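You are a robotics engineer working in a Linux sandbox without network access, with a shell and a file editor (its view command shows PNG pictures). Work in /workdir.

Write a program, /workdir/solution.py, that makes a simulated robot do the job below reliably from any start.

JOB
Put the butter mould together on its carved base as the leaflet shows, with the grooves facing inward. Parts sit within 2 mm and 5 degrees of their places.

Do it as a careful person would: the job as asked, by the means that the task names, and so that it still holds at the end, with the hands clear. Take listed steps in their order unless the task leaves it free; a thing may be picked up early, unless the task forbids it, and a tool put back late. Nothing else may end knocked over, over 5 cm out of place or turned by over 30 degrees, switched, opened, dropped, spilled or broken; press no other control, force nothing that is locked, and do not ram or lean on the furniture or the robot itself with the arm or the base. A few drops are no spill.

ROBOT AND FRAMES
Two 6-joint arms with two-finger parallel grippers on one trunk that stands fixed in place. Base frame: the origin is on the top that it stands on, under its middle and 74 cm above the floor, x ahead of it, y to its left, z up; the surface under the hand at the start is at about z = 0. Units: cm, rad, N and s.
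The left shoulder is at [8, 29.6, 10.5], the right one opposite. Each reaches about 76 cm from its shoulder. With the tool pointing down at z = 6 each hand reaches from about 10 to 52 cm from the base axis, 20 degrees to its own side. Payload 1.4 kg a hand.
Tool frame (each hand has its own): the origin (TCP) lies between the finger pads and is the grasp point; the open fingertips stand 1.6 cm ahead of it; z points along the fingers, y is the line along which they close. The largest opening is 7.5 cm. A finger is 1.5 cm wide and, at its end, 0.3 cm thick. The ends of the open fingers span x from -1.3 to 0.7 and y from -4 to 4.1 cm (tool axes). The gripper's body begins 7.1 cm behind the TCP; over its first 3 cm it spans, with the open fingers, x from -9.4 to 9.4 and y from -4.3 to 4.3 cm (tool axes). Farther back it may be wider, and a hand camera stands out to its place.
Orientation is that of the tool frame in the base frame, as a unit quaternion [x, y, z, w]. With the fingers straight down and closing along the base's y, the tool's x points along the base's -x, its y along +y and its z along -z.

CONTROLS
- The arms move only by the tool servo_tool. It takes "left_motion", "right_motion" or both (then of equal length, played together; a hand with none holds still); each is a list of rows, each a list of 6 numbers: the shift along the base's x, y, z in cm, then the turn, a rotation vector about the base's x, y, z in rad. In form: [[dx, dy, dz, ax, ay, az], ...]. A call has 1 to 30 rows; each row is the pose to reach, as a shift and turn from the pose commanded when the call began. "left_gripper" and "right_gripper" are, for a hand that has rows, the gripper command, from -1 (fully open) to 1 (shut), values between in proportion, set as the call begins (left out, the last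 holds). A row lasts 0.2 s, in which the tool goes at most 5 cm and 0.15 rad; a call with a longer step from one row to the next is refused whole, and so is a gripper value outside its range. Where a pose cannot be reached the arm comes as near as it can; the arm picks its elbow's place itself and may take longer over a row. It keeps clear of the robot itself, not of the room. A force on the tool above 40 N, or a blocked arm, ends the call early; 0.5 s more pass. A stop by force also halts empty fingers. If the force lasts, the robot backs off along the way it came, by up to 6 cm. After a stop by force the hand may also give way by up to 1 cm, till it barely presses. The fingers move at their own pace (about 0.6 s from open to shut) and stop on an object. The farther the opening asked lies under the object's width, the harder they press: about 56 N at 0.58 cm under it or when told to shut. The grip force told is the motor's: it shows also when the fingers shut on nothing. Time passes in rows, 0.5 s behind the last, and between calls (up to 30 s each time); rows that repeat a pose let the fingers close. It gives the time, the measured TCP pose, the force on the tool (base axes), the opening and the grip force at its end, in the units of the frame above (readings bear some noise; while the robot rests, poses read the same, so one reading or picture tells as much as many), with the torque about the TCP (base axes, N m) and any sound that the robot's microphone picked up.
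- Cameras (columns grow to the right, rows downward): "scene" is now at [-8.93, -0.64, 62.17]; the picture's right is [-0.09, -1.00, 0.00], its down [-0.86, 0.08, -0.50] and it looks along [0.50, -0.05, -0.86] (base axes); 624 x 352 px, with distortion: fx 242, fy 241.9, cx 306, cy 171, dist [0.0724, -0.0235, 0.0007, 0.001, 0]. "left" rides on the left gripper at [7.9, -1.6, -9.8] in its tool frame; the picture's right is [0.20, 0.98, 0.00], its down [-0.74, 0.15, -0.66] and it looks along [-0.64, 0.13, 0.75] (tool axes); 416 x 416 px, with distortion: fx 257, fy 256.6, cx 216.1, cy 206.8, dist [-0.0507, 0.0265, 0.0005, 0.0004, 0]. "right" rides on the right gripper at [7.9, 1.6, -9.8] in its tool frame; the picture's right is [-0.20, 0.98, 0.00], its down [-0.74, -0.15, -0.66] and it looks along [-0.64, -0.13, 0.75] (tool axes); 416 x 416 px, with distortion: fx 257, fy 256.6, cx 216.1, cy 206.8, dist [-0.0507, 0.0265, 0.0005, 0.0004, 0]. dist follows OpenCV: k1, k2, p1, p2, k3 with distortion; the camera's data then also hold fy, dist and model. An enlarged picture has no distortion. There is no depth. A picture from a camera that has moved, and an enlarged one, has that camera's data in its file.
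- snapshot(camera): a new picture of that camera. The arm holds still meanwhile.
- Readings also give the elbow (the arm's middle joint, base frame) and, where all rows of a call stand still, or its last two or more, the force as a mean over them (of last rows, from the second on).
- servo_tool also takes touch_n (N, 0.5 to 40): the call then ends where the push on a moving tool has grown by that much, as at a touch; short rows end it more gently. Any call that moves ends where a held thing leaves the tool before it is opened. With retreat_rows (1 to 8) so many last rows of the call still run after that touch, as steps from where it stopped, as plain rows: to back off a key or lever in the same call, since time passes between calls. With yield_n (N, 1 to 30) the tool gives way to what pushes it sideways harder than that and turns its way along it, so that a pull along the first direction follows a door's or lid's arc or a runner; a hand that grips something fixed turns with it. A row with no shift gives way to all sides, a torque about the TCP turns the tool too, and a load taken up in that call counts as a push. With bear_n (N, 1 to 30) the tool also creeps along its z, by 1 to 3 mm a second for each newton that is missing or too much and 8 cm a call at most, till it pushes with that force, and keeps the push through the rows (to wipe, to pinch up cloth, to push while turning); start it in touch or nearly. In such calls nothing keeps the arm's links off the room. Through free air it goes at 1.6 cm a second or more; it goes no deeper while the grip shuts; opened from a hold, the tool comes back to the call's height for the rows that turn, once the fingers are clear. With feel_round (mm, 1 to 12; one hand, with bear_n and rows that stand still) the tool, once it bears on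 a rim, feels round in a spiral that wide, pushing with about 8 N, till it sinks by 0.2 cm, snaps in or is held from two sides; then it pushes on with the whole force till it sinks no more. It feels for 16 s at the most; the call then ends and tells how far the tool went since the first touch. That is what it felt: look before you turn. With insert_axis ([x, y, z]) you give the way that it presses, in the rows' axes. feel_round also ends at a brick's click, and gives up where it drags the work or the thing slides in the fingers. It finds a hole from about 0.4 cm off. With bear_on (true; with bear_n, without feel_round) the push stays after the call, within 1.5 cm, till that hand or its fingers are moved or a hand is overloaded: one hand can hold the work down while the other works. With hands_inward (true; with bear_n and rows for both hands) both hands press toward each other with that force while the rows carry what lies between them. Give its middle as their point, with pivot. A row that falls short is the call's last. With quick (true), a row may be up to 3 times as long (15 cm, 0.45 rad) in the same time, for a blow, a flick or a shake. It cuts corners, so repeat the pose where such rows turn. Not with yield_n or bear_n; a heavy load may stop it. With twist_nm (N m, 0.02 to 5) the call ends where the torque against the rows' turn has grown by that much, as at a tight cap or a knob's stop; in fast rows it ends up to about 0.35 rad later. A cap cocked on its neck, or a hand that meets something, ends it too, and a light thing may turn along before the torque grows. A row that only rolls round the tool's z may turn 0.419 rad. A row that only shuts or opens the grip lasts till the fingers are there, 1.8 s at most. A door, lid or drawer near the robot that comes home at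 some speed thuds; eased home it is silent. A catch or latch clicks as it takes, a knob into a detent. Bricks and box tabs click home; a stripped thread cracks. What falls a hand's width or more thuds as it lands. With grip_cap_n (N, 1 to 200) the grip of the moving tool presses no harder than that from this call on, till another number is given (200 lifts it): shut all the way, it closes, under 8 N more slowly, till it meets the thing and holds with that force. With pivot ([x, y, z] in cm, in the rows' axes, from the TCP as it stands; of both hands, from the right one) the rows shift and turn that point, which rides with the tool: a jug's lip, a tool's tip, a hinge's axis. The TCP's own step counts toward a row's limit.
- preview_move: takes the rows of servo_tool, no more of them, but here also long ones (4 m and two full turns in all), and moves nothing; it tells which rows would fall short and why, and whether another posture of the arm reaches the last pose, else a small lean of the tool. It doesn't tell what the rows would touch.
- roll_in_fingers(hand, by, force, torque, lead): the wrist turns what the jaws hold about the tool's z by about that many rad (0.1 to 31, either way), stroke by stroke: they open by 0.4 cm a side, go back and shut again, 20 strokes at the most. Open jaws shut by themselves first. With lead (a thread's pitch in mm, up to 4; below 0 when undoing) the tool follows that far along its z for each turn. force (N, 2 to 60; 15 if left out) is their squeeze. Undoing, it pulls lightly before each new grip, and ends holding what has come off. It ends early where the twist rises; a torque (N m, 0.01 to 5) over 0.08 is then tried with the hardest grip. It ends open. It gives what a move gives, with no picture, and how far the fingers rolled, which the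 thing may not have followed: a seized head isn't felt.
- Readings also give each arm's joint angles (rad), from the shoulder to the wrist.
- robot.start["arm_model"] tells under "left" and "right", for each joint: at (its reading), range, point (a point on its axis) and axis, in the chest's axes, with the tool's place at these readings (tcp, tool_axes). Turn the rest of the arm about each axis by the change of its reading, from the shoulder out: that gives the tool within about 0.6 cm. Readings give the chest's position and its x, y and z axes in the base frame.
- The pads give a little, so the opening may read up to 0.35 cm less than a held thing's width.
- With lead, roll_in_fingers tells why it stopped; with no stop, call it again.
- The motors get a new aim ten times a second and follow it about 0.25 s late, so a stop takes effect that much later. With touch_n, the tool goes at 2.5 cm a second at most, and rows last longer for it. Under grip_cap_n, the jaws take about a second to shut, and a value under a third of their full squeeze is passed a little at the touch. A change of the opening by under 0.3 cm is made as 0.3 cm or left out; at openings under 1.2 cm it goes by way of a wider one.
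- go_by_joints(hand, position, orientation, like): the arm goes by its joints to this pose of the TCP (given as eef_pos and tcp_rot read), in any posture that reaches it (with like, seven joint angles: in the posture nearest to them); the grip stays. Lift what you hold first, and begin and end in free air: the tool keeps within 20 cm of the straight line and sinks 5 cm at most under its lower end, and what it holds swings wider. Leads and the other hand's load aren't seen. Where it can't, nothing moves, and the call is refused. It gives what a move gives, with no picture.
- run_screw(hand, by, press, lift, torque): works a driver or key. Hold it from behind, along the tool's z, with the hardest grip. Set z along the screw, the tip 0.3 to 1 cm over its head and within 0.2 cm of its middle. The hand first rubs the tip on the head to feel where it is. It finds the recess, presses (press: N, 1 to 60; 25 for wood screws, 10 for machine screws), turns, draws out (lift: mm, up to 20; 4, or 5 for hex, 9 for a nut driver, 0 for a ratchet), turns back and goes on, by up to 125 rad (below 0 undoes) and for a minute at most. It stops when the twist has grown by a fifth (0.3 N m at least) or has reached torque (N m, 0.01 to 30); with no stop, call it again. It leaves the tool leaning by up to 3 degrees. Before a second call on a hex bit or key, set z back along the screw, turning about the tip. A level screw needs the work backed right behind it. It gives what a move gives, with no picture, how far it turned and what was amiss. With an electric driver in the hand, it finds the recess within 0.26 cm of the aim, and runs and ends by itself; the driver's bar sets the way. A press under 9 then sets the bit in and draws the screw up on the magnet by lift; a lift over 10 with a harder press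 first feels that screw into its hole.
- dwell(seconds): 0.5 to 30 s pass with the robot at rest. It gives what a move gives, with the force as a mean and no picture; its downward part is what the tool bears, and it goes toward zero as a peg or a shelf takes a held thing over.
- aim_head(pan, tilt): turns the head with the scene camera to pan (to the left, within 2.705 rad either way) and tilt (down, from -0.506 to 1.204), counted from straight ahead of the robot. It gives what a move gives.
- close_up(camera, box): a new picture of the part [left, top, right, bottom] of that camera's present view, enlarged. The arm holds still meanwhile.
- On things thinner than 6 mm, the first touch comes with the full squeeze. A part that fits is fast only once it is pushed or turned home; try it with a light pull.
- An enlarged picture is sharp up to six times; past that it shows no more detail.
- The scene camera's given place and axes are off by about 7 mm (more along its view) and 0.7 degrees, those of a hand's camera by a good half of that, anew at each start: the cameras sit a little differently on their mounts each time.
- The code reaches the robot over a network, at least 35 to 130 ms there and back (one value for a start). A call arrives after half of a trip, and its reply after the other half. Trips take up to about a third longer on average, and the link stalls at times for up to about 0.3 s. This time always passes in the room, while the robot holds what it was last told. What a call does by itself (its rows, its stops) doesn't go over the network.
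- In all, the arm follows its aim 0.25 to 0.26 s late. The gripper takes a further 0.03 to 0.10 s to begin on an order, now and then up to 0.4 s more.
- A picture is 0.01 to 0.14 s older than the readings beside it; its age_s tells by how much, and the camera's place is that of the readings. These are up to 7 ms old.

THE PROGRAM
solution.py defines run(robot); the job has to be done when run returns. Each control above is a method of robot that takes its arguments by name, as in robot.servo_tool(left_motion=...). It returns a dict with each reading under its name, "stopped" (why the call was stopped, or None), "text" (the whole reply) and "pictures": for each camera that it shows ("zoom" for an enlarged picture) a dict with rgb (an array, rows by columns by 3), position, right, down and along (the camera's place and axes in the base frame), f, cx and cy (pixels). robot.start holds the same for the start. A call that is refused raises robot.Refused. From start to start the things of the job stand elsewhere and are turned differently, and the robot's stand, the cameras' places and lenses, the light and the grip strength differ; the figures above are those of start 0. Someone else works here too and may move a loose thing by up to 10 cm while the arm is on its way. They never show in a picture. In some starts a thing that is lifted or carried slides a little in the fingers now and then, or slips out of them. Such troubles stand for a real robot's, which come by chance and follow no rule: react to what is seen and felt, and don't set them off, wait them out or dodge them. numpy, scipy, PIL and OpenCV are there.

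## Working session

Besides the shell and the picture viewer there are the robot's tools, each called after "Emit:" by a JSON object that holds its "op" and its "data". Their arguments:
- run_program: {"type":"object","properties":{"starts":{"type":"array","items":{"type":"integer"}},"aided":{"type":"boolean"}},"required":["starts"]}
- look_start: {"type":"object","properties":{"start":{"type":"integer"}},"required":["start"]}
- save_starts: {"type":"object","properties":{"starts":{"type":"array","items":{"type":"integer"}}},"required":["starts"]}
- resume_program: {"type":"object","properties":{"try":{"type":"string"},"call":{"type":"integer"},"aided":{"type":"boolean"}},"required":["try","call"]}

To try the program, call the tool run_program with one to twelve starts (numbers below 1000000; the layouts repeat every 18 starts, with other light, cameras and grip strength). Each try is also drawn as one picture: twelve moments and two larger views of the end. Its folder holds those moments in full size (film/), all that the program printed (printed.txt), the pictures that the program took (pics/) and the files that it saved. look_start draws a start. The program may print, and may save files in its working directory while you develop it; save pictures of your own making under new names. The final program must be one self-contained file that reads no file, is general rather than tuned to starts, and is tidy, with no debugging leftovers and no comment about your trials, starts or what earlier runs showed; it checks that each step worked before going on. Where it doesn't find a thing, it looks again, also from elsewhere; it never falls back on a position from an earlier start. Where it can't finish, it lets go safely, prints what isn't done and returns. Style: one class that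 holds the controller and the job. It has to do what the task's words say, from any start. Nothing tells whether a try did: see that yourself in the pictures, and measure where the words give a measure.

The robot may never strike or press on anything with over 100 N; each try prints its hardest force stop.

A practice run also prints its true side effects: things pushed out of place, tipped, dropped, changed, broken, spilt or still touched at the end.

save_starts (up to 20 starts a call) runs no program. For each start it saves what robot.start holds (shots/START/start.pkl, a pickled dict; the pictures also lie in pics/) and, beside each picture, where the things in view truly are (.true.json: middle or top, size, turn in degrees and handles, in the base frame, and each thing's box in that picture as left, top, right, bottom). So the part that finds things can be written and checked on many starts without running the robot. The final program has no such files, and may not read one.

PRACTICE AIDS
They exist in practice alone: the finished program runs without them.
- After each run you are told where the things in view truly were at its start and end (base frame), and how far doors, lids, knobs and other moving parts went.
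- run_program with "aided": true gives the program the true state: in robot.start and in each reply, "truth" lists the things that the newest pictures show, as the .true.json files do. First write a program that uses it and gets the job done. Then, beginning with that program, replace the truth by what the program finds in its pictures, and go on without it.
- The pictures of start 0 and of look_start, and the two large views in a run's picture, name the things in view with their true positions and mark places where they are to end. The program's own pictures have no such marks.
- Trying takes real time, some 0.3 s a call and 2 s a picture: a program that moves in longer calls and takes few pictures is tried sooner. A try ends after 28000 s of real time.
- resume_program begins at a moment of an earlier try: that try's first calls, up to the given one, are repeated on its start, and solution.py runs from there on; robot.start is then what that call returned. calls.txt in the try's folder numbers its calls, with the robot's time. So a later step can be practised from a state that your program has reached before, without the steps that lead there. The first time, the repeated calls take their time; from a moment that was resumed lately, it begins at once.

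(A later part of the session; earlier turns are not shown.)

```bash
cd /workdir && cat src/c_vision.py
```

```text
# ---------------------------------------------------------------- pictures

GAMMA = 2.2
TABLE_TINT = np.array([-0.02, 0.3])


def ramp(value, low, high):
    return np.clip((value - low) / (high - low), 0, 1)


def camera_pose(picture):
    axes = np.array([picture["right"], picture["down"], picture["along"]]).T
    return pose(picture["position"], Rotation.from_matrix(axes).as_matrix())


def chroma(rgb, blur):
    smooth = cv2.GaussianBlur(rgb.astype(np.float32), (0, 0), blur) + 4
    return np.log(smooth[..., 0] / smooth[..., 1]), np.log(smooth[..., 1] / smooth[..., 2])


def table_tint(rgb, tint):
    """The chroma of the green table top in this picture, sought from a first guess."""
    samples = np.dstack(chroma(rgb, 2))[::4, ::4].reshape(-1, 2)
    samples = samples[samples[:, 1] - samples[:, 0] > 0.14]
    for radius in (0.2, 0.12, 0.08):
        close = samples[np.linalg.norm(samples - tint, axis=1) < radius]
        if len(close) > 300:
            tint = np.median(close, 0)
    return tint


def make_view(picture, carrier, mount, tint):
    """A picture, ready for fitting. Its camera rides on carrier; tint is the table's chroma."""
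    rgb = picture["rgb"].astype(np.float32)
    red, yellow = chroma(rgb, 0.8)
    red, yellow = red - tint[0], yellow - tint[1]
    wood = ramp(red + 0.25 * np.clip(yellow, 0, 0.6), 0.17, 0.33) * ramp(yellow, -0.04, 0.06)
    grey = cv2.GaussianBlur(yellow, (0, 0), 1.2) < -0.09
    linear = (rgb / 255) ** GAMMA
    warmth = linear[..., 0] - np.exp(GAMMA * tint[0]) * linear[..., 1]
    layers = np.dstack([linear.mean(2), warmth, wood, grey]).astype(np.float32)
    return Record(rgb=picture["rgb"], layers=layers, wood=wood, grey=grey, red=red, yellow=yellow,
                  carrier=carrier, mount=mount, size=np.array(rgb.shape[1::-1]),
                  focal=np.array([picture["f"], picture.get("fy", picture["f"])]),
                  centre=np.array([picture["cx"], picture["cy"]]),
                  lens=np.array(picture.get("dist", np.zeros(5)), float))


def eye(view):
    return view.carrier.pose @ view.mount


def project(view, points, frame=None):
    """Pixels and depths of points that are given in the base frame."""
    frame = eye(view) if frame is None else frame
    local = (points - frame[:3, 3]) @ frame[:3, :3]
    flat = local[..., :2] / np.maximum(local[..., 2:], 0.5)
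    if view.lens.any():
        k1, k2, p1, p2, k3 = view.lens
        x, y = flat[..., 0], flat[..., 1]
        r2 = np.minimum(x * x + y * y, 3.0)
        scale = 1 + r2 * (k1 + r2 * (k2 + r2 * k3))
        flat = np.stack([x * scale + 2 * p1 * x * y + p2 * (r2 + 2 * x * x),
                         y * scale + 2 * p2 * x * y + p1 * (r2 + 2 * y * y)], -1)
    return flat * view.focal + view.centre, local[..., 2]


def sight_lines(view, pixels):
    """Base-frame directions through the pixels, scaled to a depth of one."""
    flat = (np.asarray(pixels, float) - view.centre) / view.focal
    if view.lens.any():
        flat = cv2.undistortPoints(flat.reshape(-1, 1, 2), np.eye(3), view.lens).reshape(flat.shape)
    return np.concatenate([flat, np.ones(flat.shape[:-1] + (1,))], -1) @ eye(view)[:3, :3].T


def ground_point(view, pixels, height):
    origin, lines = eye(view)[:3, 3], sight_lines(view, pixels)
    return origin + lines * ((height - origin[2]) / np.minimum(lines[..., 2:], -0.05))


def in_frame(view, pixels, margin=0):
    return ((pixels > margin) & (pixels < view.size - 1 - margin)).all(-1)


def silhouette(view, things, scale=1.0):
    mask = np.zeros(np.round(view.size[::-1] * scale).astype(int), np.uint8)
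    frame = eye(view)
    for thing in things:
        for hull in thing.shape.hulls:
            pixels, depth = project(view, carry(thing.pose, hull), frame)
            if depth.min() > 1:
                spots = np.clip(((pixels + 0.5) * scale - 0.5) * 8, -3e4, 3e4).round().astype(np.int32)
                cv2.fillConvexPoly(mask, cv2.convexHull(spots), 1, cv2.LINE_8, 3)
    return mask


def veil(view, things):
    """Marks as hidden what lies within the things' silhouettes and looks like neither wood nor table."""
    dark = view.layers[..., 0] < 0.35 * np.median(view.layers[..., 0])
    foreign = (view.wood < 0.5) & (dark | (np.hypot(view.red, view.yellow) > 0.14))
    inside = cv2.dilate(silhouette(view, things), np.ones((7, 7))) > 0
    view.grey = view.grey | (cv2.morphologyEx((inside & foreign).astype(np.uint8), cv2.MORPH_OPEN, np.ones((3, 3))) > 0)
    view.layers[..., 3] = view.grey
    return view


def cast(origin, lines, things, shrink=0.0):
    """For each line: the depth at which it first meets a thing (or infinity), and a label of the face (or -1)."""
    depth, label = np.full(len(lines), np.inf), np.full(len(lines), -1)
    for index, thing in enumerate(things):
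        rotation, boxes = thing.pose[:3, :3], thing.shape.boxes
        start, ways = (origin - thing.pose[:3, 3]) @ rotation, lines @ rotation
        ways = np.where(np.abs(ways) < 1e-9, 1e-9, ways)
        low, high = (thing.shape.bounds[:, None] - start) / ways
        near = np.flatnonzero(np.minimum(low, high).max(1) < np.maximum(low, high).min(1))
        if not len(near):
            continue
        ways = ways[near]
        low, high = (boxes[:, 0] + shrink - start) / ways[:, None], (boxes[:, 1] - shrink - start) / ways[:, None]
        for post in range(thing.shape.sharp, len(boxes)):
            square = (ways[:, :2] ** 2).sum(1)
            middle = -ways[:, :2] @ start[:2] / square
            half = np.maximum(middle ** 2 + ((boxes[post, 1, 0] - shrink) ** 2 - start[:2] @ start[:2]) / square, 0) ** 0.5
            low[:, post, :2], high[:, post, :2] = (middle - half)[:, None], (middle + half)[:, None]
        entries = np.minimum(low, high)
        entry = entries.max(2)
        entry = np.where((entry < np.maximum(low, high).min(2)) & (entry > 0), entry, np.inf)
        first, rows = entry.argmin(1), np.arange(len(near))
        axis = entries[rows, first].argmax(1)
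        level = boxes[first, (ways[rows, axis] < 0).astype(int), axis]
        face = np.where(first < thing.shape.sharp, axis + 3 * np.round(level * 20 + 1000).astype(int), first)
        closer = entry[rows, first] < depth[near]
        depth[near[closer]], label[near[closer]] = entry[rows, first][closer], index * 10000 + face[closer]
    return depth, label


def edges_from(origin, thing):
    """The thing's creases, and the lines where its round posts turn away from the origin."""
    place = carry(inverse(thing.pose), origin)
    edges = list(thing.shape.edges)
    for low, high in thing.shape.boxes[thing.shape.sharp:]:
        angle = np.arccos(min(high[0] / norm(place[:2]), 1))
        for side in (angle, -angle):
            foot = turn(Z * side) @ unit(place * (1, 1, 0)) * high[0]
            edges.append([foot + Z * (low[2] + 0.4), foot + Z * (high[2] - 0.4)])
    return np.array(edges)


def outline(view, things, spacing, only=None):
    """Points along the visible edges of the things (or of only one), with what lies to either side of them."""
    frame = eye(view)
    local, points, ways, owners, lines = [], [], [], [], []
    for index, thing in enumerate(things):
        if only is not None and thing is not only:
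            continue
        edges = edges_from(frame[:3, 3], thing)
        pixels, depth = project(view, carry(thing.pose, edges), frame)
        length = np.linalg.norm(pixels[:, 1] - pixels[:, 0], axis=1)
        counts = np.where(depth.max(1) > 2, np.clip(length / spacing, np.minimum(length / 4, 4), 150), 0).astype(int)
        line = np.repeat(np.arange(len(edges)), counts)
        share = (np.arange(len(line)) - (np.cumsum(counts) - counts)[line] + 1) / (counts[line] + 1)
        span = edges[line, 1] - edges[line, 0]
        local.append(edges[line, 0] + span * share[:, None])
        points.append(carry(thing.pose, local[-1]))
        ways.append(unit(span) @ thing.pose[:3, :3].T)
        owners.append(np.full(len(line), index))
        lines.append(line)
    local, points, ways, owners, lines = map(np.concatenate, (local, points, ways, owners, lines))
    pixels, depth = project(view, points, frame)
    keep = np.flatnonzero(in_frame(view, pixels, 4) & (depth > 2))
    keep = keep[cast(frame[:3, 3], points[keep] - frame[:3, 3], things, 0.003)[0] > 0.999]
    local, points, ways, owners, lines, pixels = (a[keep] for a in (local, points, ways, owners, lines, pixels))
    along = unit(project(view, points + 0.01 * ways, frame)[0] - pixels)
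    across = along[:, ::-1] * [1, -1]
    probes = pixels[:, None] + across[:, None] * np.array([-6, -3, -0.6, 0.6, 3, 6])[:, None]
    label = np.zeros((0, 6), int)
    if len(pixels):
        label = cast(frame[:3, 3], sight_lines(view, probes.reshape(-1, 2)), things)[1].reshape(-1, 6)
    rim = (label[:, 1:3] < 0).all(1).astype(int) - (label[:, 3:5] < 0).all(1)
    wide = (label[:, 1] == label[:, 2]) & (label[:, 3] == label[:, 4])
    alone = wide & (label[:, 0] == label[:, 2]) & (label[:, 3] == label[:, 5])
    usable = (label[:, 2] != label[:, 3]) & ((rim != 0) | wide)
    bias = np.where(alone, 0.15, np.where(rim != 0, 0.9, 0.4))
    bias = np.hypot(bias, np.where(points[:, 2] < 0.12, 0.1, 0.025) * view.focal[0] / depth[keep])
    return Record(view=view, local=local[usable], owners=owners[usable], lines=lines[usable], pixels=pixels[usable],
                  along=along[usable], across=across[usable], rim=rim[usable], bias=bias[usable])


def find_edges(marks, reach):
    """Adds to each outline point the three clearest edges within reach pixels across it."""
    step = 0.5 if reach < 7 else 1.0
    offsets = np.arange(-reach - 3, reach + 3.01, step)
    slides = np.linspace(-3, 3, 5)
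    grid = (marks.pixels[:, None, None] + marks.across[:, None, None] * offsets[:, None]
            + marks.along[:, None, None] * slides[:, None, None]).reshape(len(marks.pixels), -1, 2).astype(np.float32)
    profile = cv2.remap(marks.view.layers, grid[..., 0], grid[..., 1], cv2.INTER_LINEAR,
                        borderMode=cv2.BORDER_REPLICATE).reshape(len(grid), len(slides), -1, 4).mean(1)
    light, warmth, wood, grey = (np.ascontiguousarray(profile[..., k]) for k in range(4))
    taps = np.arange(-3, 3.01, step)
    slope = taps * np.exp(-taps ** 2 / 1.6)
    slope = (slope / slope[slope > 0].sum())[None].astype(np.float32)
    box = np.full((1, len(taps)), 1 / len(taps), np.float32)
    level = GAMMA * (cv2.filter2D(light, -1, box) ** (1 / GAMMA) + 0.06) ** GAMMA
    woody, hidden = cv2.filter2D(wood, -1, box), cv2.filter2D(grey, -1, box) > 0.12
    rim = marks.rim[:, None]
    change = np.where(rim != 0, rim * cv2.filter2D(warmth, -1, slope) * 2, np.abs(cv2.filter2D(light, -1, slope)))
    trust = np.where(rim != 0, ramp(rim * cv2.filter2D(wood, -1, slope), 0.03, 0.25), ramp(woody, 0.4, 0.7))
    inner = np.abs(offsets[1:-1]) <= reach
    left, mid, right = change[:, :-2], change[:, 1:-1], change[:, 2:]
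    strength = ramp(mid / level[:, 1:-1], 0.02, 0.16) * trust[:, 1:-1]
    strength *= (mid > left) & (mid >= right) & inner & ~hidden[:, 1:-1]
    place = offsets[1:-1] + step * 0.5 * (right - left) / np.maximum(2 * mid - left - right, 1e-6)
    best = np.argsort(-strength, 1)[:, :3]
    marks.strength = np.take_along_axis(strength, best, 1)
    marks.offsets = np.where(marks.strength > 0, np.take_along_axis(place, best, 1), 1e3)
    middle = len(offsets) // 2
    marks.open = ~hidden[:, middle] & (level[:, middle] > 0.3 * np.median(level))
    return marks


# ---------------------------------------------------------------- fitting

def link(child, parent, expected, spread, about=(0, 0, 0), axes=None):
    """The belief that child sits at expected in parent's frame (in the base frame, for None).

    spread is a 6 x 6 covariance or six standard deviations, for shifts of the child's point about
    and turns round it. It counts in the given axes of the parent's frame.
    """
    spread = np.asarray(spread, float)
    weight = np.diag(1 / spread) if spread.ndim == 1 else np.linalg.inv(np.linalg.cholesky(spread))
    if axes is not None:
        weight = weight @ np.kron(np.eye(2), axes.T)
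    return Record(child=child, parent=parent, expected=expected, weight=weight @ lever(expected[:3, :3] @ about))


def link_terms(links, slots):
    size = 6 * len(slots)
    matrix, vector = np.eye(size) * 1e-6, np.zeros(size)
    for bond in links:
        parent = np.eye(4) if bond.parent is None else bond.parent.pose
        goal = parent @ bond.expected
        weight = bond.weight @ np.kron(np.eye(2), parent[:3, :3].T)
        slope = np.zeros((6, size))
        if id(bond.child) in slots:
            slope[:, slots[id(bond.child)]] = weight
        if id(bond.parent) in slots:
            slope[:, slots[id(bond.parent)]] = -weight @ lever(goal[:3, 3] - parent[:3, 3])
        error = weight @ gap(bond.child.pose, goal)
        matrix += slope.T @ slope
        vector -= slope.T @ error
        bond.strain = norm(error)
    return matrix, vector


def edge_terms(marks, things, slots, slack):
    """Normal equations of one picture; edges more than about slack pixels off count little."""
    view, frame = marks.view, eye(marks.view)
    frames = np.array([thing.pose for thing in things])[marks.owners]
    points = np.einsum("nij,nj->ni", frames[:, :3, :3], marks.local) + frames[:, :3, 3]
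    pixels, depth = project(view, points, frame)
    misses = marks.offsets - ((pixels - marks.pixels) * marks.across).sum(1)[:, None]
    merit = marks.strength / (1 + (misses / slack) ** 2) ** 2
    rows, pick = np.arange(len(points)), merit.argmax(1)
    marks.miss, marks.merit = misses[rows, pick], merit[rows, pick]
    marks.met = marks.open & (marks.merit > 0.03) & (np.abs(marks.miss) < 1 + 2 * marks.bias)
    across = marks.across * view.focal
    flat = ((points - frame[:3, 3]) @ frame[:3, :2]) / depth[:, None]
    push = np.c_[across, -(across * flat).sum(1)] / depth[:, None] @ frame[:3, :3].T
    slope = np.zeros((len(points), 6 * len(slots)))
    for index, thing in enumerate(things):
        own = marks.owners == index
        if id(thing) in slots and own.any():
            slope[own, slots[id(thing)]] = np.c_[push[own], np.cross(points[own] - thing.pose[:3, 3], push[own])]
    if id(view.carrier) in slots:
        slope[:, slots[id(view.carrier)]] -= np.c_[push, np.cross(points - view.carrier.pose[:3, 3], push)]
    _, group, members = np.unique(marks.owners * 1000 + marks.lines, return_inverse=True, return_counts=True)
    scatter = np.where(marks.rim != 0, 0.08, 0.3) * slack ** 2 + 0.1
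    weight = marks.merit / (scatter + 0.5 * marks.bias ** 2 * members[group])
    return slope.T @ (slope * weight[:, None]), slope.T @ (weight * np.where(weight > 0, marks.miss, 0))


def turn_to_match(view, things, held, limit):
    """Turns the camera's carrier by up to limit, till the things' silhouettes lie best on the wood in the picture."""
    scale = 0.25
    pad = int(limit * view.focal[0] * scale) + 1
    canvas = Record(**{**vars(view), "centre": view.centre + pad / scale, "size": view.size + 2 * pad / scale})
    evidence = np.where(view.grey | (silhouette(view, held) > 0), 0, 2 * view.wood - 1).astype(np.float32)
    evidence = cv2.resize(evidence, None, fx=scale, fy=scale, interpolation=cv2.INTER_AREA)
    score = cv2.matchTemplate(silhouette(canvas, things, scale).astype(np.float32), evidence, cv2.TM_CCORR)
    shifts = np.dstack(np.meshgrid(*(np.arange(n) - pad for n in score.shape[::-1])))
    score -= 0.1 * np.abs(score).max() * (shifts ** 2).sum(2) / pad ** 2
    x, y = shifts.reshape(-1, 2)[score.argmax()] / scale / view.focal
    frame = eye(view)
    view.carrier.pose = swing(frame[:3, 3], frame[:3, :3] @ (-y, x, 0)) @ view.carrier.pose


def fit(views, things, links, reaches, spacing=7):
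    """Moves the links' children (things and camera carriers) till the things' edges meet the pictures'."""
    slots = {id(bond.child): slice(6 * k, 6 * k + 6) for k, bond in enumerate(links)}
    for reach in reaches:
        only = links[0].child if len(links) == 1 else None
        found = [outline(view, things, spacing, only) for view in views if things]
        found = [find_edges(marks, reach) for marks in found if len(marks.pixels)]
        for slack in (0.7 * reach, 0.5 * reach, 0.35 * reach, 0.35 * reach):
            matrix, vector = link_terms(links, slots)
            for marks in found:
                more, pull = edge_terms(marks, things, slots, max(slack, 0.8))
                matrix, vector = matrix + more, vector + pull
            step = np.linalg.solve(matrix, vector)
            for bond in links:
                bond.child.pose = nudge(bond.child.pose, step[slots[id(bond.child)]])
    return Record(found=found, things=things, links=links, covariance=np.linalg.inv(matrix))


def support(result, things, views=None):
    """How many of the things' outline points lie open in the views, and the share that met an edge."""
    chosen = np.array([any(other is thing for thing in things) for other in result.things])
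    seen, weight, met = 0, 1e-9, 0.0
    for marks in result.found:
        if views is None or any(marks.view is view for view in views):
            weights = (chosen[marks.owners] & marks.open) / (0.5 + marks.bias ** 2)
            seen, weight, met = seen + np.count_nonzero(weights), weight + weights.sum(), met + weights @ marks.met
    return seen, met / weight


def doubted(result, thing, least_share, views=None):
    seen, share = support(result, [thing], views)
    return seen > 12 and share < least_share


def refind(views, things, part, trials, spread, about, reaches=(9, 5, 3, 2)):
    """Fits the part alone from each trial pose, and leaves it where it meets the most edges. Gives its support."""
    outcomes = []
    for trial in trials:
        part.pose = trial
        bond = link(part, None, trial, spread, about, trial[:3, :3])
        outcomes.append((*support(fit(views, things, [bond], reaches, 5), [part]), part.pose))
    seen, share, part.pose = max(outcomes, key=lambda outcome: outcome[0] * (outcome[1] - 0.6))
    return seen, share
```

```bash
cd /workdir && cat src/f_parts.py src/g_hand.py src/h_grips.py; cat harness.py build.py show.sh
```

```text
# ---------------------------------------------------------------- finding parts

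RESTS = {"base": [(0, 0, 0)],
         "side": [(0, 0, 0), (90, 0, 0), (-90, 0, 0)],
         "board": [(0, 0, 0), (0, 90, 0), (90, 0, 0)],
         "tie": [(0, 0, 0), (0, 90, 0), (0, 180, 0)],
         "plunger": [(0, 0, 0), (101, 0, 0), (0, 118, 0)]}


def vertices(kind):
    return np.concatenate(SHAPES[kind].hulls)


def middle_of(part):
    return carry(part.pose, part.shape.bounds.mean(0))


def on_table(kind, rotation, place):
    """The pose in which the part stands on the table, so turned, with its middle over the place."""
    middle = rotation @ SHAPES[kind].bounds.mean(0)
    return pose((place[0] - middle[0], place[1] - middle[1], -(vertices(kind) @ rotation[2]).min()), rotation)


def new_part(kind, frame):
    return Record(kind=kind, shape=SHAPES[kind], pose=frame, rest=frame, on_base=False, seat=None, in_hand=None, tries=0)


def loaded_base(riders):
    """The shape of the base with these parts in their seats."""
    boxes = [np.sort(carry(part.seat, box), 0) for part in riders for box in part.shape.boxes[:part.shape.sharp]]
    return shape(np.array(list(SHAPES["base"].boxes) + boxes).transpose(0, 2, 1)) if riders else SHAPES["base"]


def levelled(frame, rest):
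    """The rotation of the rest pose, turned about the vertical to match the frame."""
    return turn(Z * gap(frame, rest)[5]) @ rest[:3, :3]


def table_link(part, shift, angle, rise=0.02):
    return link(part, None, part.rest, (shift, shift, rise, 0.004, 0.004, angle), part.shape.bounds.mean(0))


def wood_left(view, known):
    """Where the picture shows wood or brass that the known things don't account for."""
    covered = cv2.dilate(silhouette(view, known), np.ones((5, 5))) > 0
    return cv2.morphologyEx(((view.wood > 0.5) & ~covered).astype(np.uint8), cv2.MORPH_OPEN, np.ones((2, 2)))


def patches(view, mask, least_area):
    """The patches of the mask that cover at least that many square cm; scale is in pixels per cm."""
    joined = cv2.morphologyEx(mask.astype(np.uint8), cv2.MORPH_CLOSE, np.ones((5, 5)))
    count, labels, stats, middles = cv2.connectedComponentsWithStats(joined)
    out = []
    for label in range(1, count):
        left, top, width, height, area = stats[label]
        place = ground_point(view, middles[label], 2)
        scale = view.focal[0] / max(project(view, place)[1], 1)
        if area > least_area * scale ** 2:
            out.append(Record(place=place, box=np.array([left, top, left + width, top + height]), scale=scale,
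                              mask=labels == label, area=area / scale ** 2))
    return out


def guesses(view, patch, kind, solid, rest, known):
    """The two poses in which a part of this kind, resting that way, covers the patch best."""
    scale = min(1.0, 5 / patch.scale)
    size = tuple(np.round(view.size * scale).astype(int))
    bare = np.where((silhouette(view, known) > 0) | view.grey, 0, 1 - view.wood)
    layers = cv2.resize(np.dstack([patch.mask, bare]).astype(np.float32), size, interpolation=cv2.INTER_AREA)
    left, top, right, bottom = (patch.box * scale).astype(int) + (0, 0, 80, 80)
    layers = np.pad(layers, ((40, 40), (40, 40), (0, 0)))[top:bottom, left:right]
    found = []
    for yaw in np.arange(0, 180 if solid is SHAPES[kind] and rest == (0, 0, 0) else 360, 7.5):
        part = Record(shape=solid, pose=on_table(kind, turn(Z * yaw * DEG) @ turn(np.array(rest) * DEG), patch.place))
        mask = silhouette(view, [part], scale)
        x, y, width, height = cv2.boundingRect(mask)
        if not width or width + 4 > layers.shape[1] or height + 4 > layers.shape[0]:
            continue
        mask = np.pad(mask[y:y + height, x:x + width], 2)
        ring = cv2.dilate(mask, np.ones((5, 5))) - mask
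        pattern = np.dstack([mask / mask.sum(), 0.5 * ring / ring.sum() - mask / mask.sum()]).astype(np.float32)
        _, score, _, corner = cv2.minMaxLoc(cv2.matchTemplate(layers, pattern, cv2.TM_CCORR))
        shift = (np.add(corner, (left - 38, top - 38)) - (x, y)) / scale
        middle = middle_of(part)
        place = ground_point(view, project(view, middle)[0] + shift, middle[2])
        found.append((score, yaw, on_table(kind, part.pose[:3, :3], place)))
    found = sorted((entry for entry in found if entry[0] > 0.5), key=lambda entry: -entry[0])
    others = [entry for entry in found if 20 < (entry[1] - found[0][1]) % 180 < 160 and entry[0] > 0.85 * found[0][0]]
    return [entry[2] for entry in found[:1] + others[:1]]


def spot(view, patch, sought, known):
    """The part whose edges and outline match the patch best, or None. sought gives the shape of each kind."""
    best, most = None, 3.0
    unexplained = ~view.grey & (silhouette(view, known) == 0)
    for kind, rest in [(kind, rest) for kind in sought for rest in RESTS[kind]]:
        flips = (0, np.pi) if kind == "side" or sought[kind] is not SHAPES[kind] else (0,)
        for frame, angle in itertools.product(guesses(view, patch, kind, sought[kind], rest, known), flips):
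            middle = carry(frame, sought[kind].bounds.mean(0))
            part = new_part(kind, swing(middle, Z * angle) @ frame)
            part.shape = sought[kind]
            result = fit([view], known + [part], [table_link(part, 1, 0.2, 0.6)], (8, 5, 3, 2), 4)
            seen, part.share = support(result, [part])
            inside = (cv2.erode(silhouette(view, [part]), np.ones((3, 3))) > 0) & unexplained
            if not inside.any() or part.share < 0.5:
                continue
            brass = np.median((view.yellow - view.red)[inside]) > 0
            merit = seen * (part.share - 0.5) * 4 / patch.scale + (5 * view.wood[inside] - 4).sum() / patch.scale ** 2 / 2
            merit *= (1.0 if rest == (0, 0, 0) else 0.85) * (1.0 if brass == (kind == "tie") else 0.5)
            if merit > most:
                place = ground_point(view, project(view, middle_of(part))[0], middle[2])
                part.pose = part.rest = on_table(kind, levelled(part.pose, part.rest), place)
                best, most = part, merit
    return best


# ---------------------------------------------------------------- hand cameras

def finger_outline(opening):
    """Points on the rims of both fingers, and the way along the rim that has the finger on its right."""
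    shares = (np.linspace(0.08, 0.8, 14), np.linspace(0.3, 0.7, 3), [0.5], np.linspace(0.1, 0.85, 8),
              np.linspace(0.2, 0.8, 8))
    spans = np.diff(FINGER, axis=0)
    points = np.array([start + span * s for start, span, own in zip(FINGER, spans, shares) for s in own])
    ways = np.repeat(spans, [len(own) for own in shares], 0)
    points = points + Y * opening / 2
    return np.r_[points, points * (1, -1, 1)], np.r_[ways, ways * (-1, 1, -1)]


def hand_shape(opening):
    finger = np.r_[FINGER, corners(np.array([(-9.3, 0, -7), (0.8, 2.3, -5.6)]))] + Y * opening / 2
    return Record(hulls=[finger, finger * (1, -1, 1), corners(np.array([(-9.4, -5, -9), (1, 5, -6)]))])


def true_mount(picture, mount, opening):
    """Where a hand's camera truly sits, from the dark fingers in its picture; and the share of rim that fits."""
    view = make_view(picture, Record(pose=np.eye(4)), mount, TABLE_TINT)
    light = cv2.GaussianBlur(view.layers[..., 0], (0, 0), 0.5)
    points, ways = finger_outline(opening)
    spread, step = np.repeat([0.4, 0.005], 3), np.zeros(6)
    taps = np.arange(-3, 3.01, 0.5)
    slope = (taps * np.exp(-taps ** 2 / 1.6) / 1.55)[None]
    rows = np.arange(len(points))
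    for reach in (18, 12, 7, 4, 2.5, 2):
        pixels = project(view, points, nudge(mount, step * spread))[0]
        across = unit(project(view, points + 0.01 * ways, nudge(mount, step * spread))[0] - pixels)[:, ::-1] * (1, -1)
        offsets = np.arange(-reach - 3, reach + 3.01, 0.5)
        grid = (pixels[:, None] + across[:, None] * offsets[:, None]).astype(np.float32)
        profile = cv2.remap(light, grid[..., 0], grid[..., 1], cv2.INTER_LINEAR, borderMode=cv2.BORDER_REPLICATE)
        rise = cv2.filter2D(profile, -1, slope)
        contrast = (rise / (cv2.blur(profile, (13, 1)) + 0.004))[:, 6:-6]
        near = contrast.argmax(1)[:, None] + np.arange(3, 10)
        weights = np.maximum(rise[rows[:, None], near], 1e-6) ** 4
        edges = pixels + across * ((weights * offsets[near]).sum(1) / weights.sum(1))[:, None]
        clear = ramp(contrast.max(1), 0.1, 0.4)

        def misses(guess):
            return ((project(view, points, nudge(mount, guess * spread))[0] - edges) * across).sum(1)

        step = least_squares(lambda guess: np.r_[np.arctan(misses(guess) / (0.3 * reach)) * clear * 1.5, guess], step).x
    return nudge(mount, step * spread), float(np.mean((np.abs(misses(step)) < 0.8) & (clear > 0.5)))


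# ---------------------------------------------------------------- grips and seats

PAD = TIP - Z * 0.5
SPARE = 2.0
HOVER = 3.5
RIM = 7.6
HOLDS = {"base": [(Y, 5.84, (0, 0, z), 0) for z in (2.1, 2.3)],
         "side": [(Y, 1.4, (x, 0, 5), abs(x) / 3.5) for x in (-3.5, 0, 3.5)]
         + [(Z, 6.2, (x, 0, 3.1), 2) for x in (-4, 4)],
         "board": [(X, 0.8, (0, y, 4.4), abs(y) / 1.5) for y in (-1.5, 0, 1.5)]
         + [(Z, 5.4, (0, y, 2.7), 2) for y in (-2.3, 2.3)] + [(Y, 6.9, (0, 0, 4.2), 4)],
         "tie": [(X, 1.1, (0, 0, z), 0) for z in (2.2, 2.4, 2.6)] + [(X, 1.1, (0, y, 1.9), 1) for y in (-3.8, 0, 3.8)]
         + [(Z, 1.2, (0, y, 2), 2) for y in (-3, 0, 3)],
         "plunger": [(turn(Z * a * DEG) @ X, 3.0, (0, 0, 7.1), 0) for a in range(0, 180, 20)]
         + [(Z, 1.25, (x, y, 0.62), 3) for x in (-4.4, 4.4) for y in (-2, 2)]}
SEATS = {"side": [flat_pose(0, -3.7, 1.4, 0), flat_pose(0, 3.7, 1.4, np.pi)],
         "board": [pose((5.8, 0, 2.2)), pose((-5.8, 0, 2.2))],
         "tie": [pose((7.4, 0, 5.8)), pose((-7.4, 0, 5.8))],
         "plunger": [pose((0, 0, 2.2))]}
DEPTHS = {"base": 1.5, "side": 0.8, "board": 5.4, "tie": 1.4, "plunger": 5.4}
TIPPED = {"side": Y * 90 * DEG, "board": X * 90 * DEG, "tie": X * 90 * DEG, "plunger": X * 101 * DEG}
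TWISTS = (0, 20, -20, 40, -40, 55, -55)
HALF_TURN = flat_pose(0, 0, 0, np.pi)


def opening_for(width):
    return np.minimum(width + np.where(width < 5, SPARE, 1.15), FULL_OPENING)


def sunk(frames, thin, half):
    """The tool poses, shifted across a flat part till the fingertips are all but level with its far face."""
    tips = finger_balls(0)
    tips = tips[tips[:, 2] > 0]
    down = np.sign(frames[:, :3, 2] @ thin + 1e-6)[:, None] * thin
    return np.array([pose(way * (half - 0.05 - (carry(frame, tips[:, :3]) @ way + tips[:, 3]).max())) @ frame
                     for frame, way in zip(frames, down)])


def grips_of(kind):
    """Tool poses in the part's frame, from all round each hold (closing axis, width, pads' place, cost)."""
    tools, widths, costs = [], [], []
    part = Record(pose=np.eye(4), shape=SHAPES[kind])
    pad = np.array([(x, 0, z, 1) for x in np.linspace(-0.55, 0.7, 6) for z in TIP[2] - np.arange(0.05, 1.2, 0.1)])
    size = part.shape.bounds[1] - part.shape.bounds[0]
    for closing, width, place, cost in HOLDS[kind]:
        ways = [turn(closing * a * DEG) @ (Y if closing[2] else Z) for a in np.arange(0, 360, 7.5)]
        frames = np.array([pose(place, np.c_[np.cross(y, z), y, z]) @ pose(-PAD)
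                           for z in ways for y in (closing, -closing)])
        if size.min() < 2 and not closing[size.argmin()]:
            frames = sunk(frames, np.eye(3)[size.argmin()], size.min() / 2)
        spheres = np.r_[LIMB_BALLS[6], finger_balls(opening_for(width))]
        touching = (box_distance((pad @ frames.transpose(0, 2, 1))[..., None, :3], part.shape.boxes).min(2) < 0).mean(1)
        usable = (clearance(frames, spheres, [part]) > 0) & (touching > (0.27 if cost < 2 else 0.15))
        tools += list(frames[usable])
        widths += [width] * usable.sum()
        costs += list(cost + 0.5 * (1 - touching[usable]))
    tools = np.array(tools)
    return Record(tools=tools, pads=(tools @ pose(PAD))[:, :3, 3], widths=np.array(widths), costs=np.array(costs))


GRIPS = {kind: grips_of(kind) for kind in HOLDS}


def backed_off(tools, distance):
    """The tool poses, drawn back and up in the plane of the fingers."""
    closing = tools[..., :3, 1]
    out = tools.copy()
    out[..., :3, 3] += distance * unit(Z - tools[..., :3, 2] - closing[..., 2:] * closing)
    return out


def alike(kind, frame):
    """The poses in which a part looks the same."""
    return [frame] if kind in ("base", "side") else [frame, frame @ HALF_TURN]


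def nearest(kind, seat, frame):
    return min(alike(kind, seat), key=lambda same: norm(gap(frame, same)[3:]))


def misfit(kind, frame, seat):
    """How far a part is seen from the seat, where 1 is the limit. Heights are seen less exactly than places."""
    middle = pose(SHAPES[kind].bounds.mean(0))
    error = gap(frame @ middle, nearest(kind, seat, frame) @ middle)
    return max(abs(error[0]) / 0.2, abs(error[1]) / 0.3, abs(error[2]) / 0.5, norm(error[3:]) / (5 * DEG))
"""Development wrapper: logs calls, draws overlays."""
import sys
sys.path.insert(0,'/workdir')
from built import *
#TAIL
import pickle,time,traceback
np.set_printoptions(precision=2,suppress=True,linewidth=170)
def draw_marks(marks,scale):
    im=cv2.resize(marks.view.rgb,None,fx=scale,fy=scale,interpolation=cv2.INTER_CUBIC)
    for p,o,me in zip(marks.pixels,marks.open,marks.met):
        c=(90,90,255) if not o else (0,255,0) if me else (255,0,0)
        cv2.circle(im,tuple(np.round(((p+.5)*scale-.5)*8).astype(int)),8,c,-1,cv2.LINE_AA,3)
    return im
class Log:
    def __init__(s,r): s.r=r; s.start=r.start; s.Refused=r.Refused; s.log=[('start',{},r.start)]
    def __getattr__(s,n):
        def f(**kw):
            x=getattr(s.r,n)(**kw); s.log.append((n,kw,x)); return x
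        return f
def fmt(g): return '['+' '.join(f'{v*10:.1f}' for v in g[:3])+' | '+' '.join(f'{np.degrees(v):.2f}' for v in g[3:])+']'
class Dev(MouldBuilder):
    out=None; count=0; folder='.'
    def say(s,*a):
        if s.out is None: s.out=open(s.folder+'/dev.txt','w')
        n=s.robot.i-1 if hasattr(type(s.robot),'replay') else len(s.robot.log)-1
        print(n,f"{s.readings['time']:.0f}s",*a,file=s.out,flush=True)
    def note(s,arm,result,rough):
        s.count+=1
        hand=result.links[0]
        txt=f"  look{s.count} {arm.name[0]} sw={rough:.2f} hand{fmt(gap(hand.child.pose,hand.expected))} st={hand.strain:.1f} "
        txt+=' '.join(f"{p.kind}:{support(result,[p])[0]},{support(result,[p])[1]:.2f}" for p in s.parts if support(result,[p])[0]>10)
        if arm.load is not None: txt+=' load'+fmt(gap(inverse(hand.child.pose)@arm.load.pose@pose(carry(inverse(arm.load.in_hand),PAD)),arm.load.in_hand@pose(carry(inverse(arm.load.in_hand),PAD))))
        s.say(txt)
        ims=[draw_marks(m,2 if m.view.size[0]==416 else 832/352*.6) for m in result.found]
        if ims:
            h=max(i.shape[0] for i in ims)
            cv2.imwrite(f'{s.folder}/look{s.count:03d}.jpg',np.hstack([np.pad(i,((0,h-i.shape[0]),(0,0),(0,0))) for i in ims])[...,::-1])
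    def look(s,arm,subject,*a,**k):
        if not hasattr(s,'snaps'): s.snaps={}
        n=s.robot.i-1 if hasattr(type(s.robot),'replay') else len(s.robot.log)-1
        w=s.head.wide; head=Record(**{**vars(s.head),'wide':None}); head.wide=Record(carrier=head,mount=w.mount,size=w.size,focal=w.focal,centre=w.centre,lens=w.lens)
        s.snaps[s.count+1]=pickle.dumps((n,s.parts,s.arms,head,s.room,arm,subject,a,{k:v for k,v in s.readings.items() if k!='pictures'}))
        return super().look(arm,subject,*a,**k)
    def trace(s,what,arm,goal):
        g=gap(s.tool(arm),goal)
        if arm.load is not None:
            g=gap(arm.load.pose,goal@arm.load.in_hand); R=s.base().pose[:3,:3]; g=np.r_[g[:3]@R,g[3:]@R]
        s.say(what,fmt(g),'F',s.readings[arm.name+'_force'],'w',s.width(arm))
    def trace_seat(s,part,seen,share):
        m=pose(part.shape.bounds.mean(0)); s.say('seat',part.kind,seen,f'{share:.2f}',fmt(gap(part.rest@m,nearest(part.kind,part.seat,part.rest)@m)))
    def plan(s,part,seats,arms,margin,direct=True):
        o=super().plan(part,seats,arms,margin,direct)
        if o.cost==np.inf: s.say('plan',part.kind,'none'); return o
        s.say(f"plan {part.kind} at {part.pose[:2,3]} n={len(seats)} {o.arm.name} cost {o.cost:.1f} slant {np.degrees(np.arccos(np.clip(-o.grip[2,2],-1,1))):.0f} twist {np.degrees(gap(o.tool,part.pose@o.grip)[5]):.0f} pad {carry(o.grip,PAD)} ->",'seat' if o.seat is not None else 'rest',o.goal[:3,3])
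        return o
    def report(s,t):
        s.say('TROUBLE',t); print(len(s.robot.log)-1,t)
    def survey(s):
        try: super().survey()
        finally: s.say('survey:',' '.join(f"{p.kind}({middle_of(p)[0]:.1f},{middle_of(p)[1]:.1f},{middle_of(p)[2]:.1f})"+('S' if p.seat is not None else '' if p.pose[2,2]>.99 else f'T{np.degrees(np.arccos(p.pose[2,2])):.0f}') for p in s.parts))
class Drop(Dev):
    """Lets each kind of part fall once, soon after it is taken."""
    kinds=('side','board','tie','plunger'); top=7
    def take(s,part,seats):
        arm=super().take(part,seats)
        if not hasattr(s,'dropped'): s.dropped=set(); s.luck=np.random.default_rng(int(s.robot.start['pictures']['scene']['rgb'].sum()))
        if part.kind in s.kinds and part.kind not in s.dropped and (s.luck.random()<.5 or len(s.free_seats(part.kind))==1):
            s.dropped.add(part.kind)
            h=s.luck.uniform(1,s.top); step=np.r_[s.luck.normal(0,1,2),0,s.luck.normal(0,.15,3)]
            try: s.lift(arm,h); s.glide(arm,nudge(s.tool(arm),step))
            except RuntimeError: pass
            s.say('TEST drop',part.kind,round(h+2,1)); s.set_opening(arm,part.width+1); s.lift(arm,4); s.set_opening(arm,0)
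        return arm
def go(robot,cls=Dev,job='build'):
    r=Log(robot); b=cls(r); t=time.time(); c=time.process_time()
    try: getattr(b,job)()
    except Exception: b.say(traceback.format_exc()); print(traceback.format_exc()[-400:])
    print('calls',len(r.log),'real',round(time.time()-t),'cpu',round(time.process_time()-c),'seated',sum(p.seat is not None for p in b.parts))
    pickle.dump(r.log,open('log.pkl','wb')); pickle.dump(getattr(b,'snaps',{}),open('snaps.pkl','wb'))
"""python3 build.py [final|dev|<TestClass>]: built.py = the core; solution.py = core + run (final) or core + harness."""
import glob,sys,re
def source(): return ''.join(open(f).read() for f in sorted(glob.glob('/workdir/src/*.py')))
if __name__=='__main__':
    core=source(); open('/workdir/built.py','w').write(core)
    mode=sys.argv[1] if sys.argv[1:] else 'Dev'
    if mode=='final':
        core=re.sub(r'\n    def (note|trace|trace_seat)\(self, \*_\):\n        pass\n','',core)
        core=re.sub(r'\n +self\.(note|trace|trace_seat)\(.*','',core)
        out=core+'\n\ndef run(robot):\n    MouldBuilder(robot).build()\n'
    else:
        out=core+open('/workdir/harness.py').read().split('#TAIL')[1]+f'\ndef run(robot): go(robot,{mode})\n'
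    open('/workdir/solution.py','w').write(out)
#!/bin/bash
# show.sh RUN [pattern]: condensed dev log
grep -v '^  File\|^    \|^$' /workdir/runs/$1/dev.txt | sed -E 's/ (tie|board|side|plunger|base):([0-9]+),(0\.[7-9][0-9]|1\.00)//g' | grep -E "${2:-.}" | cut -c1-200
```

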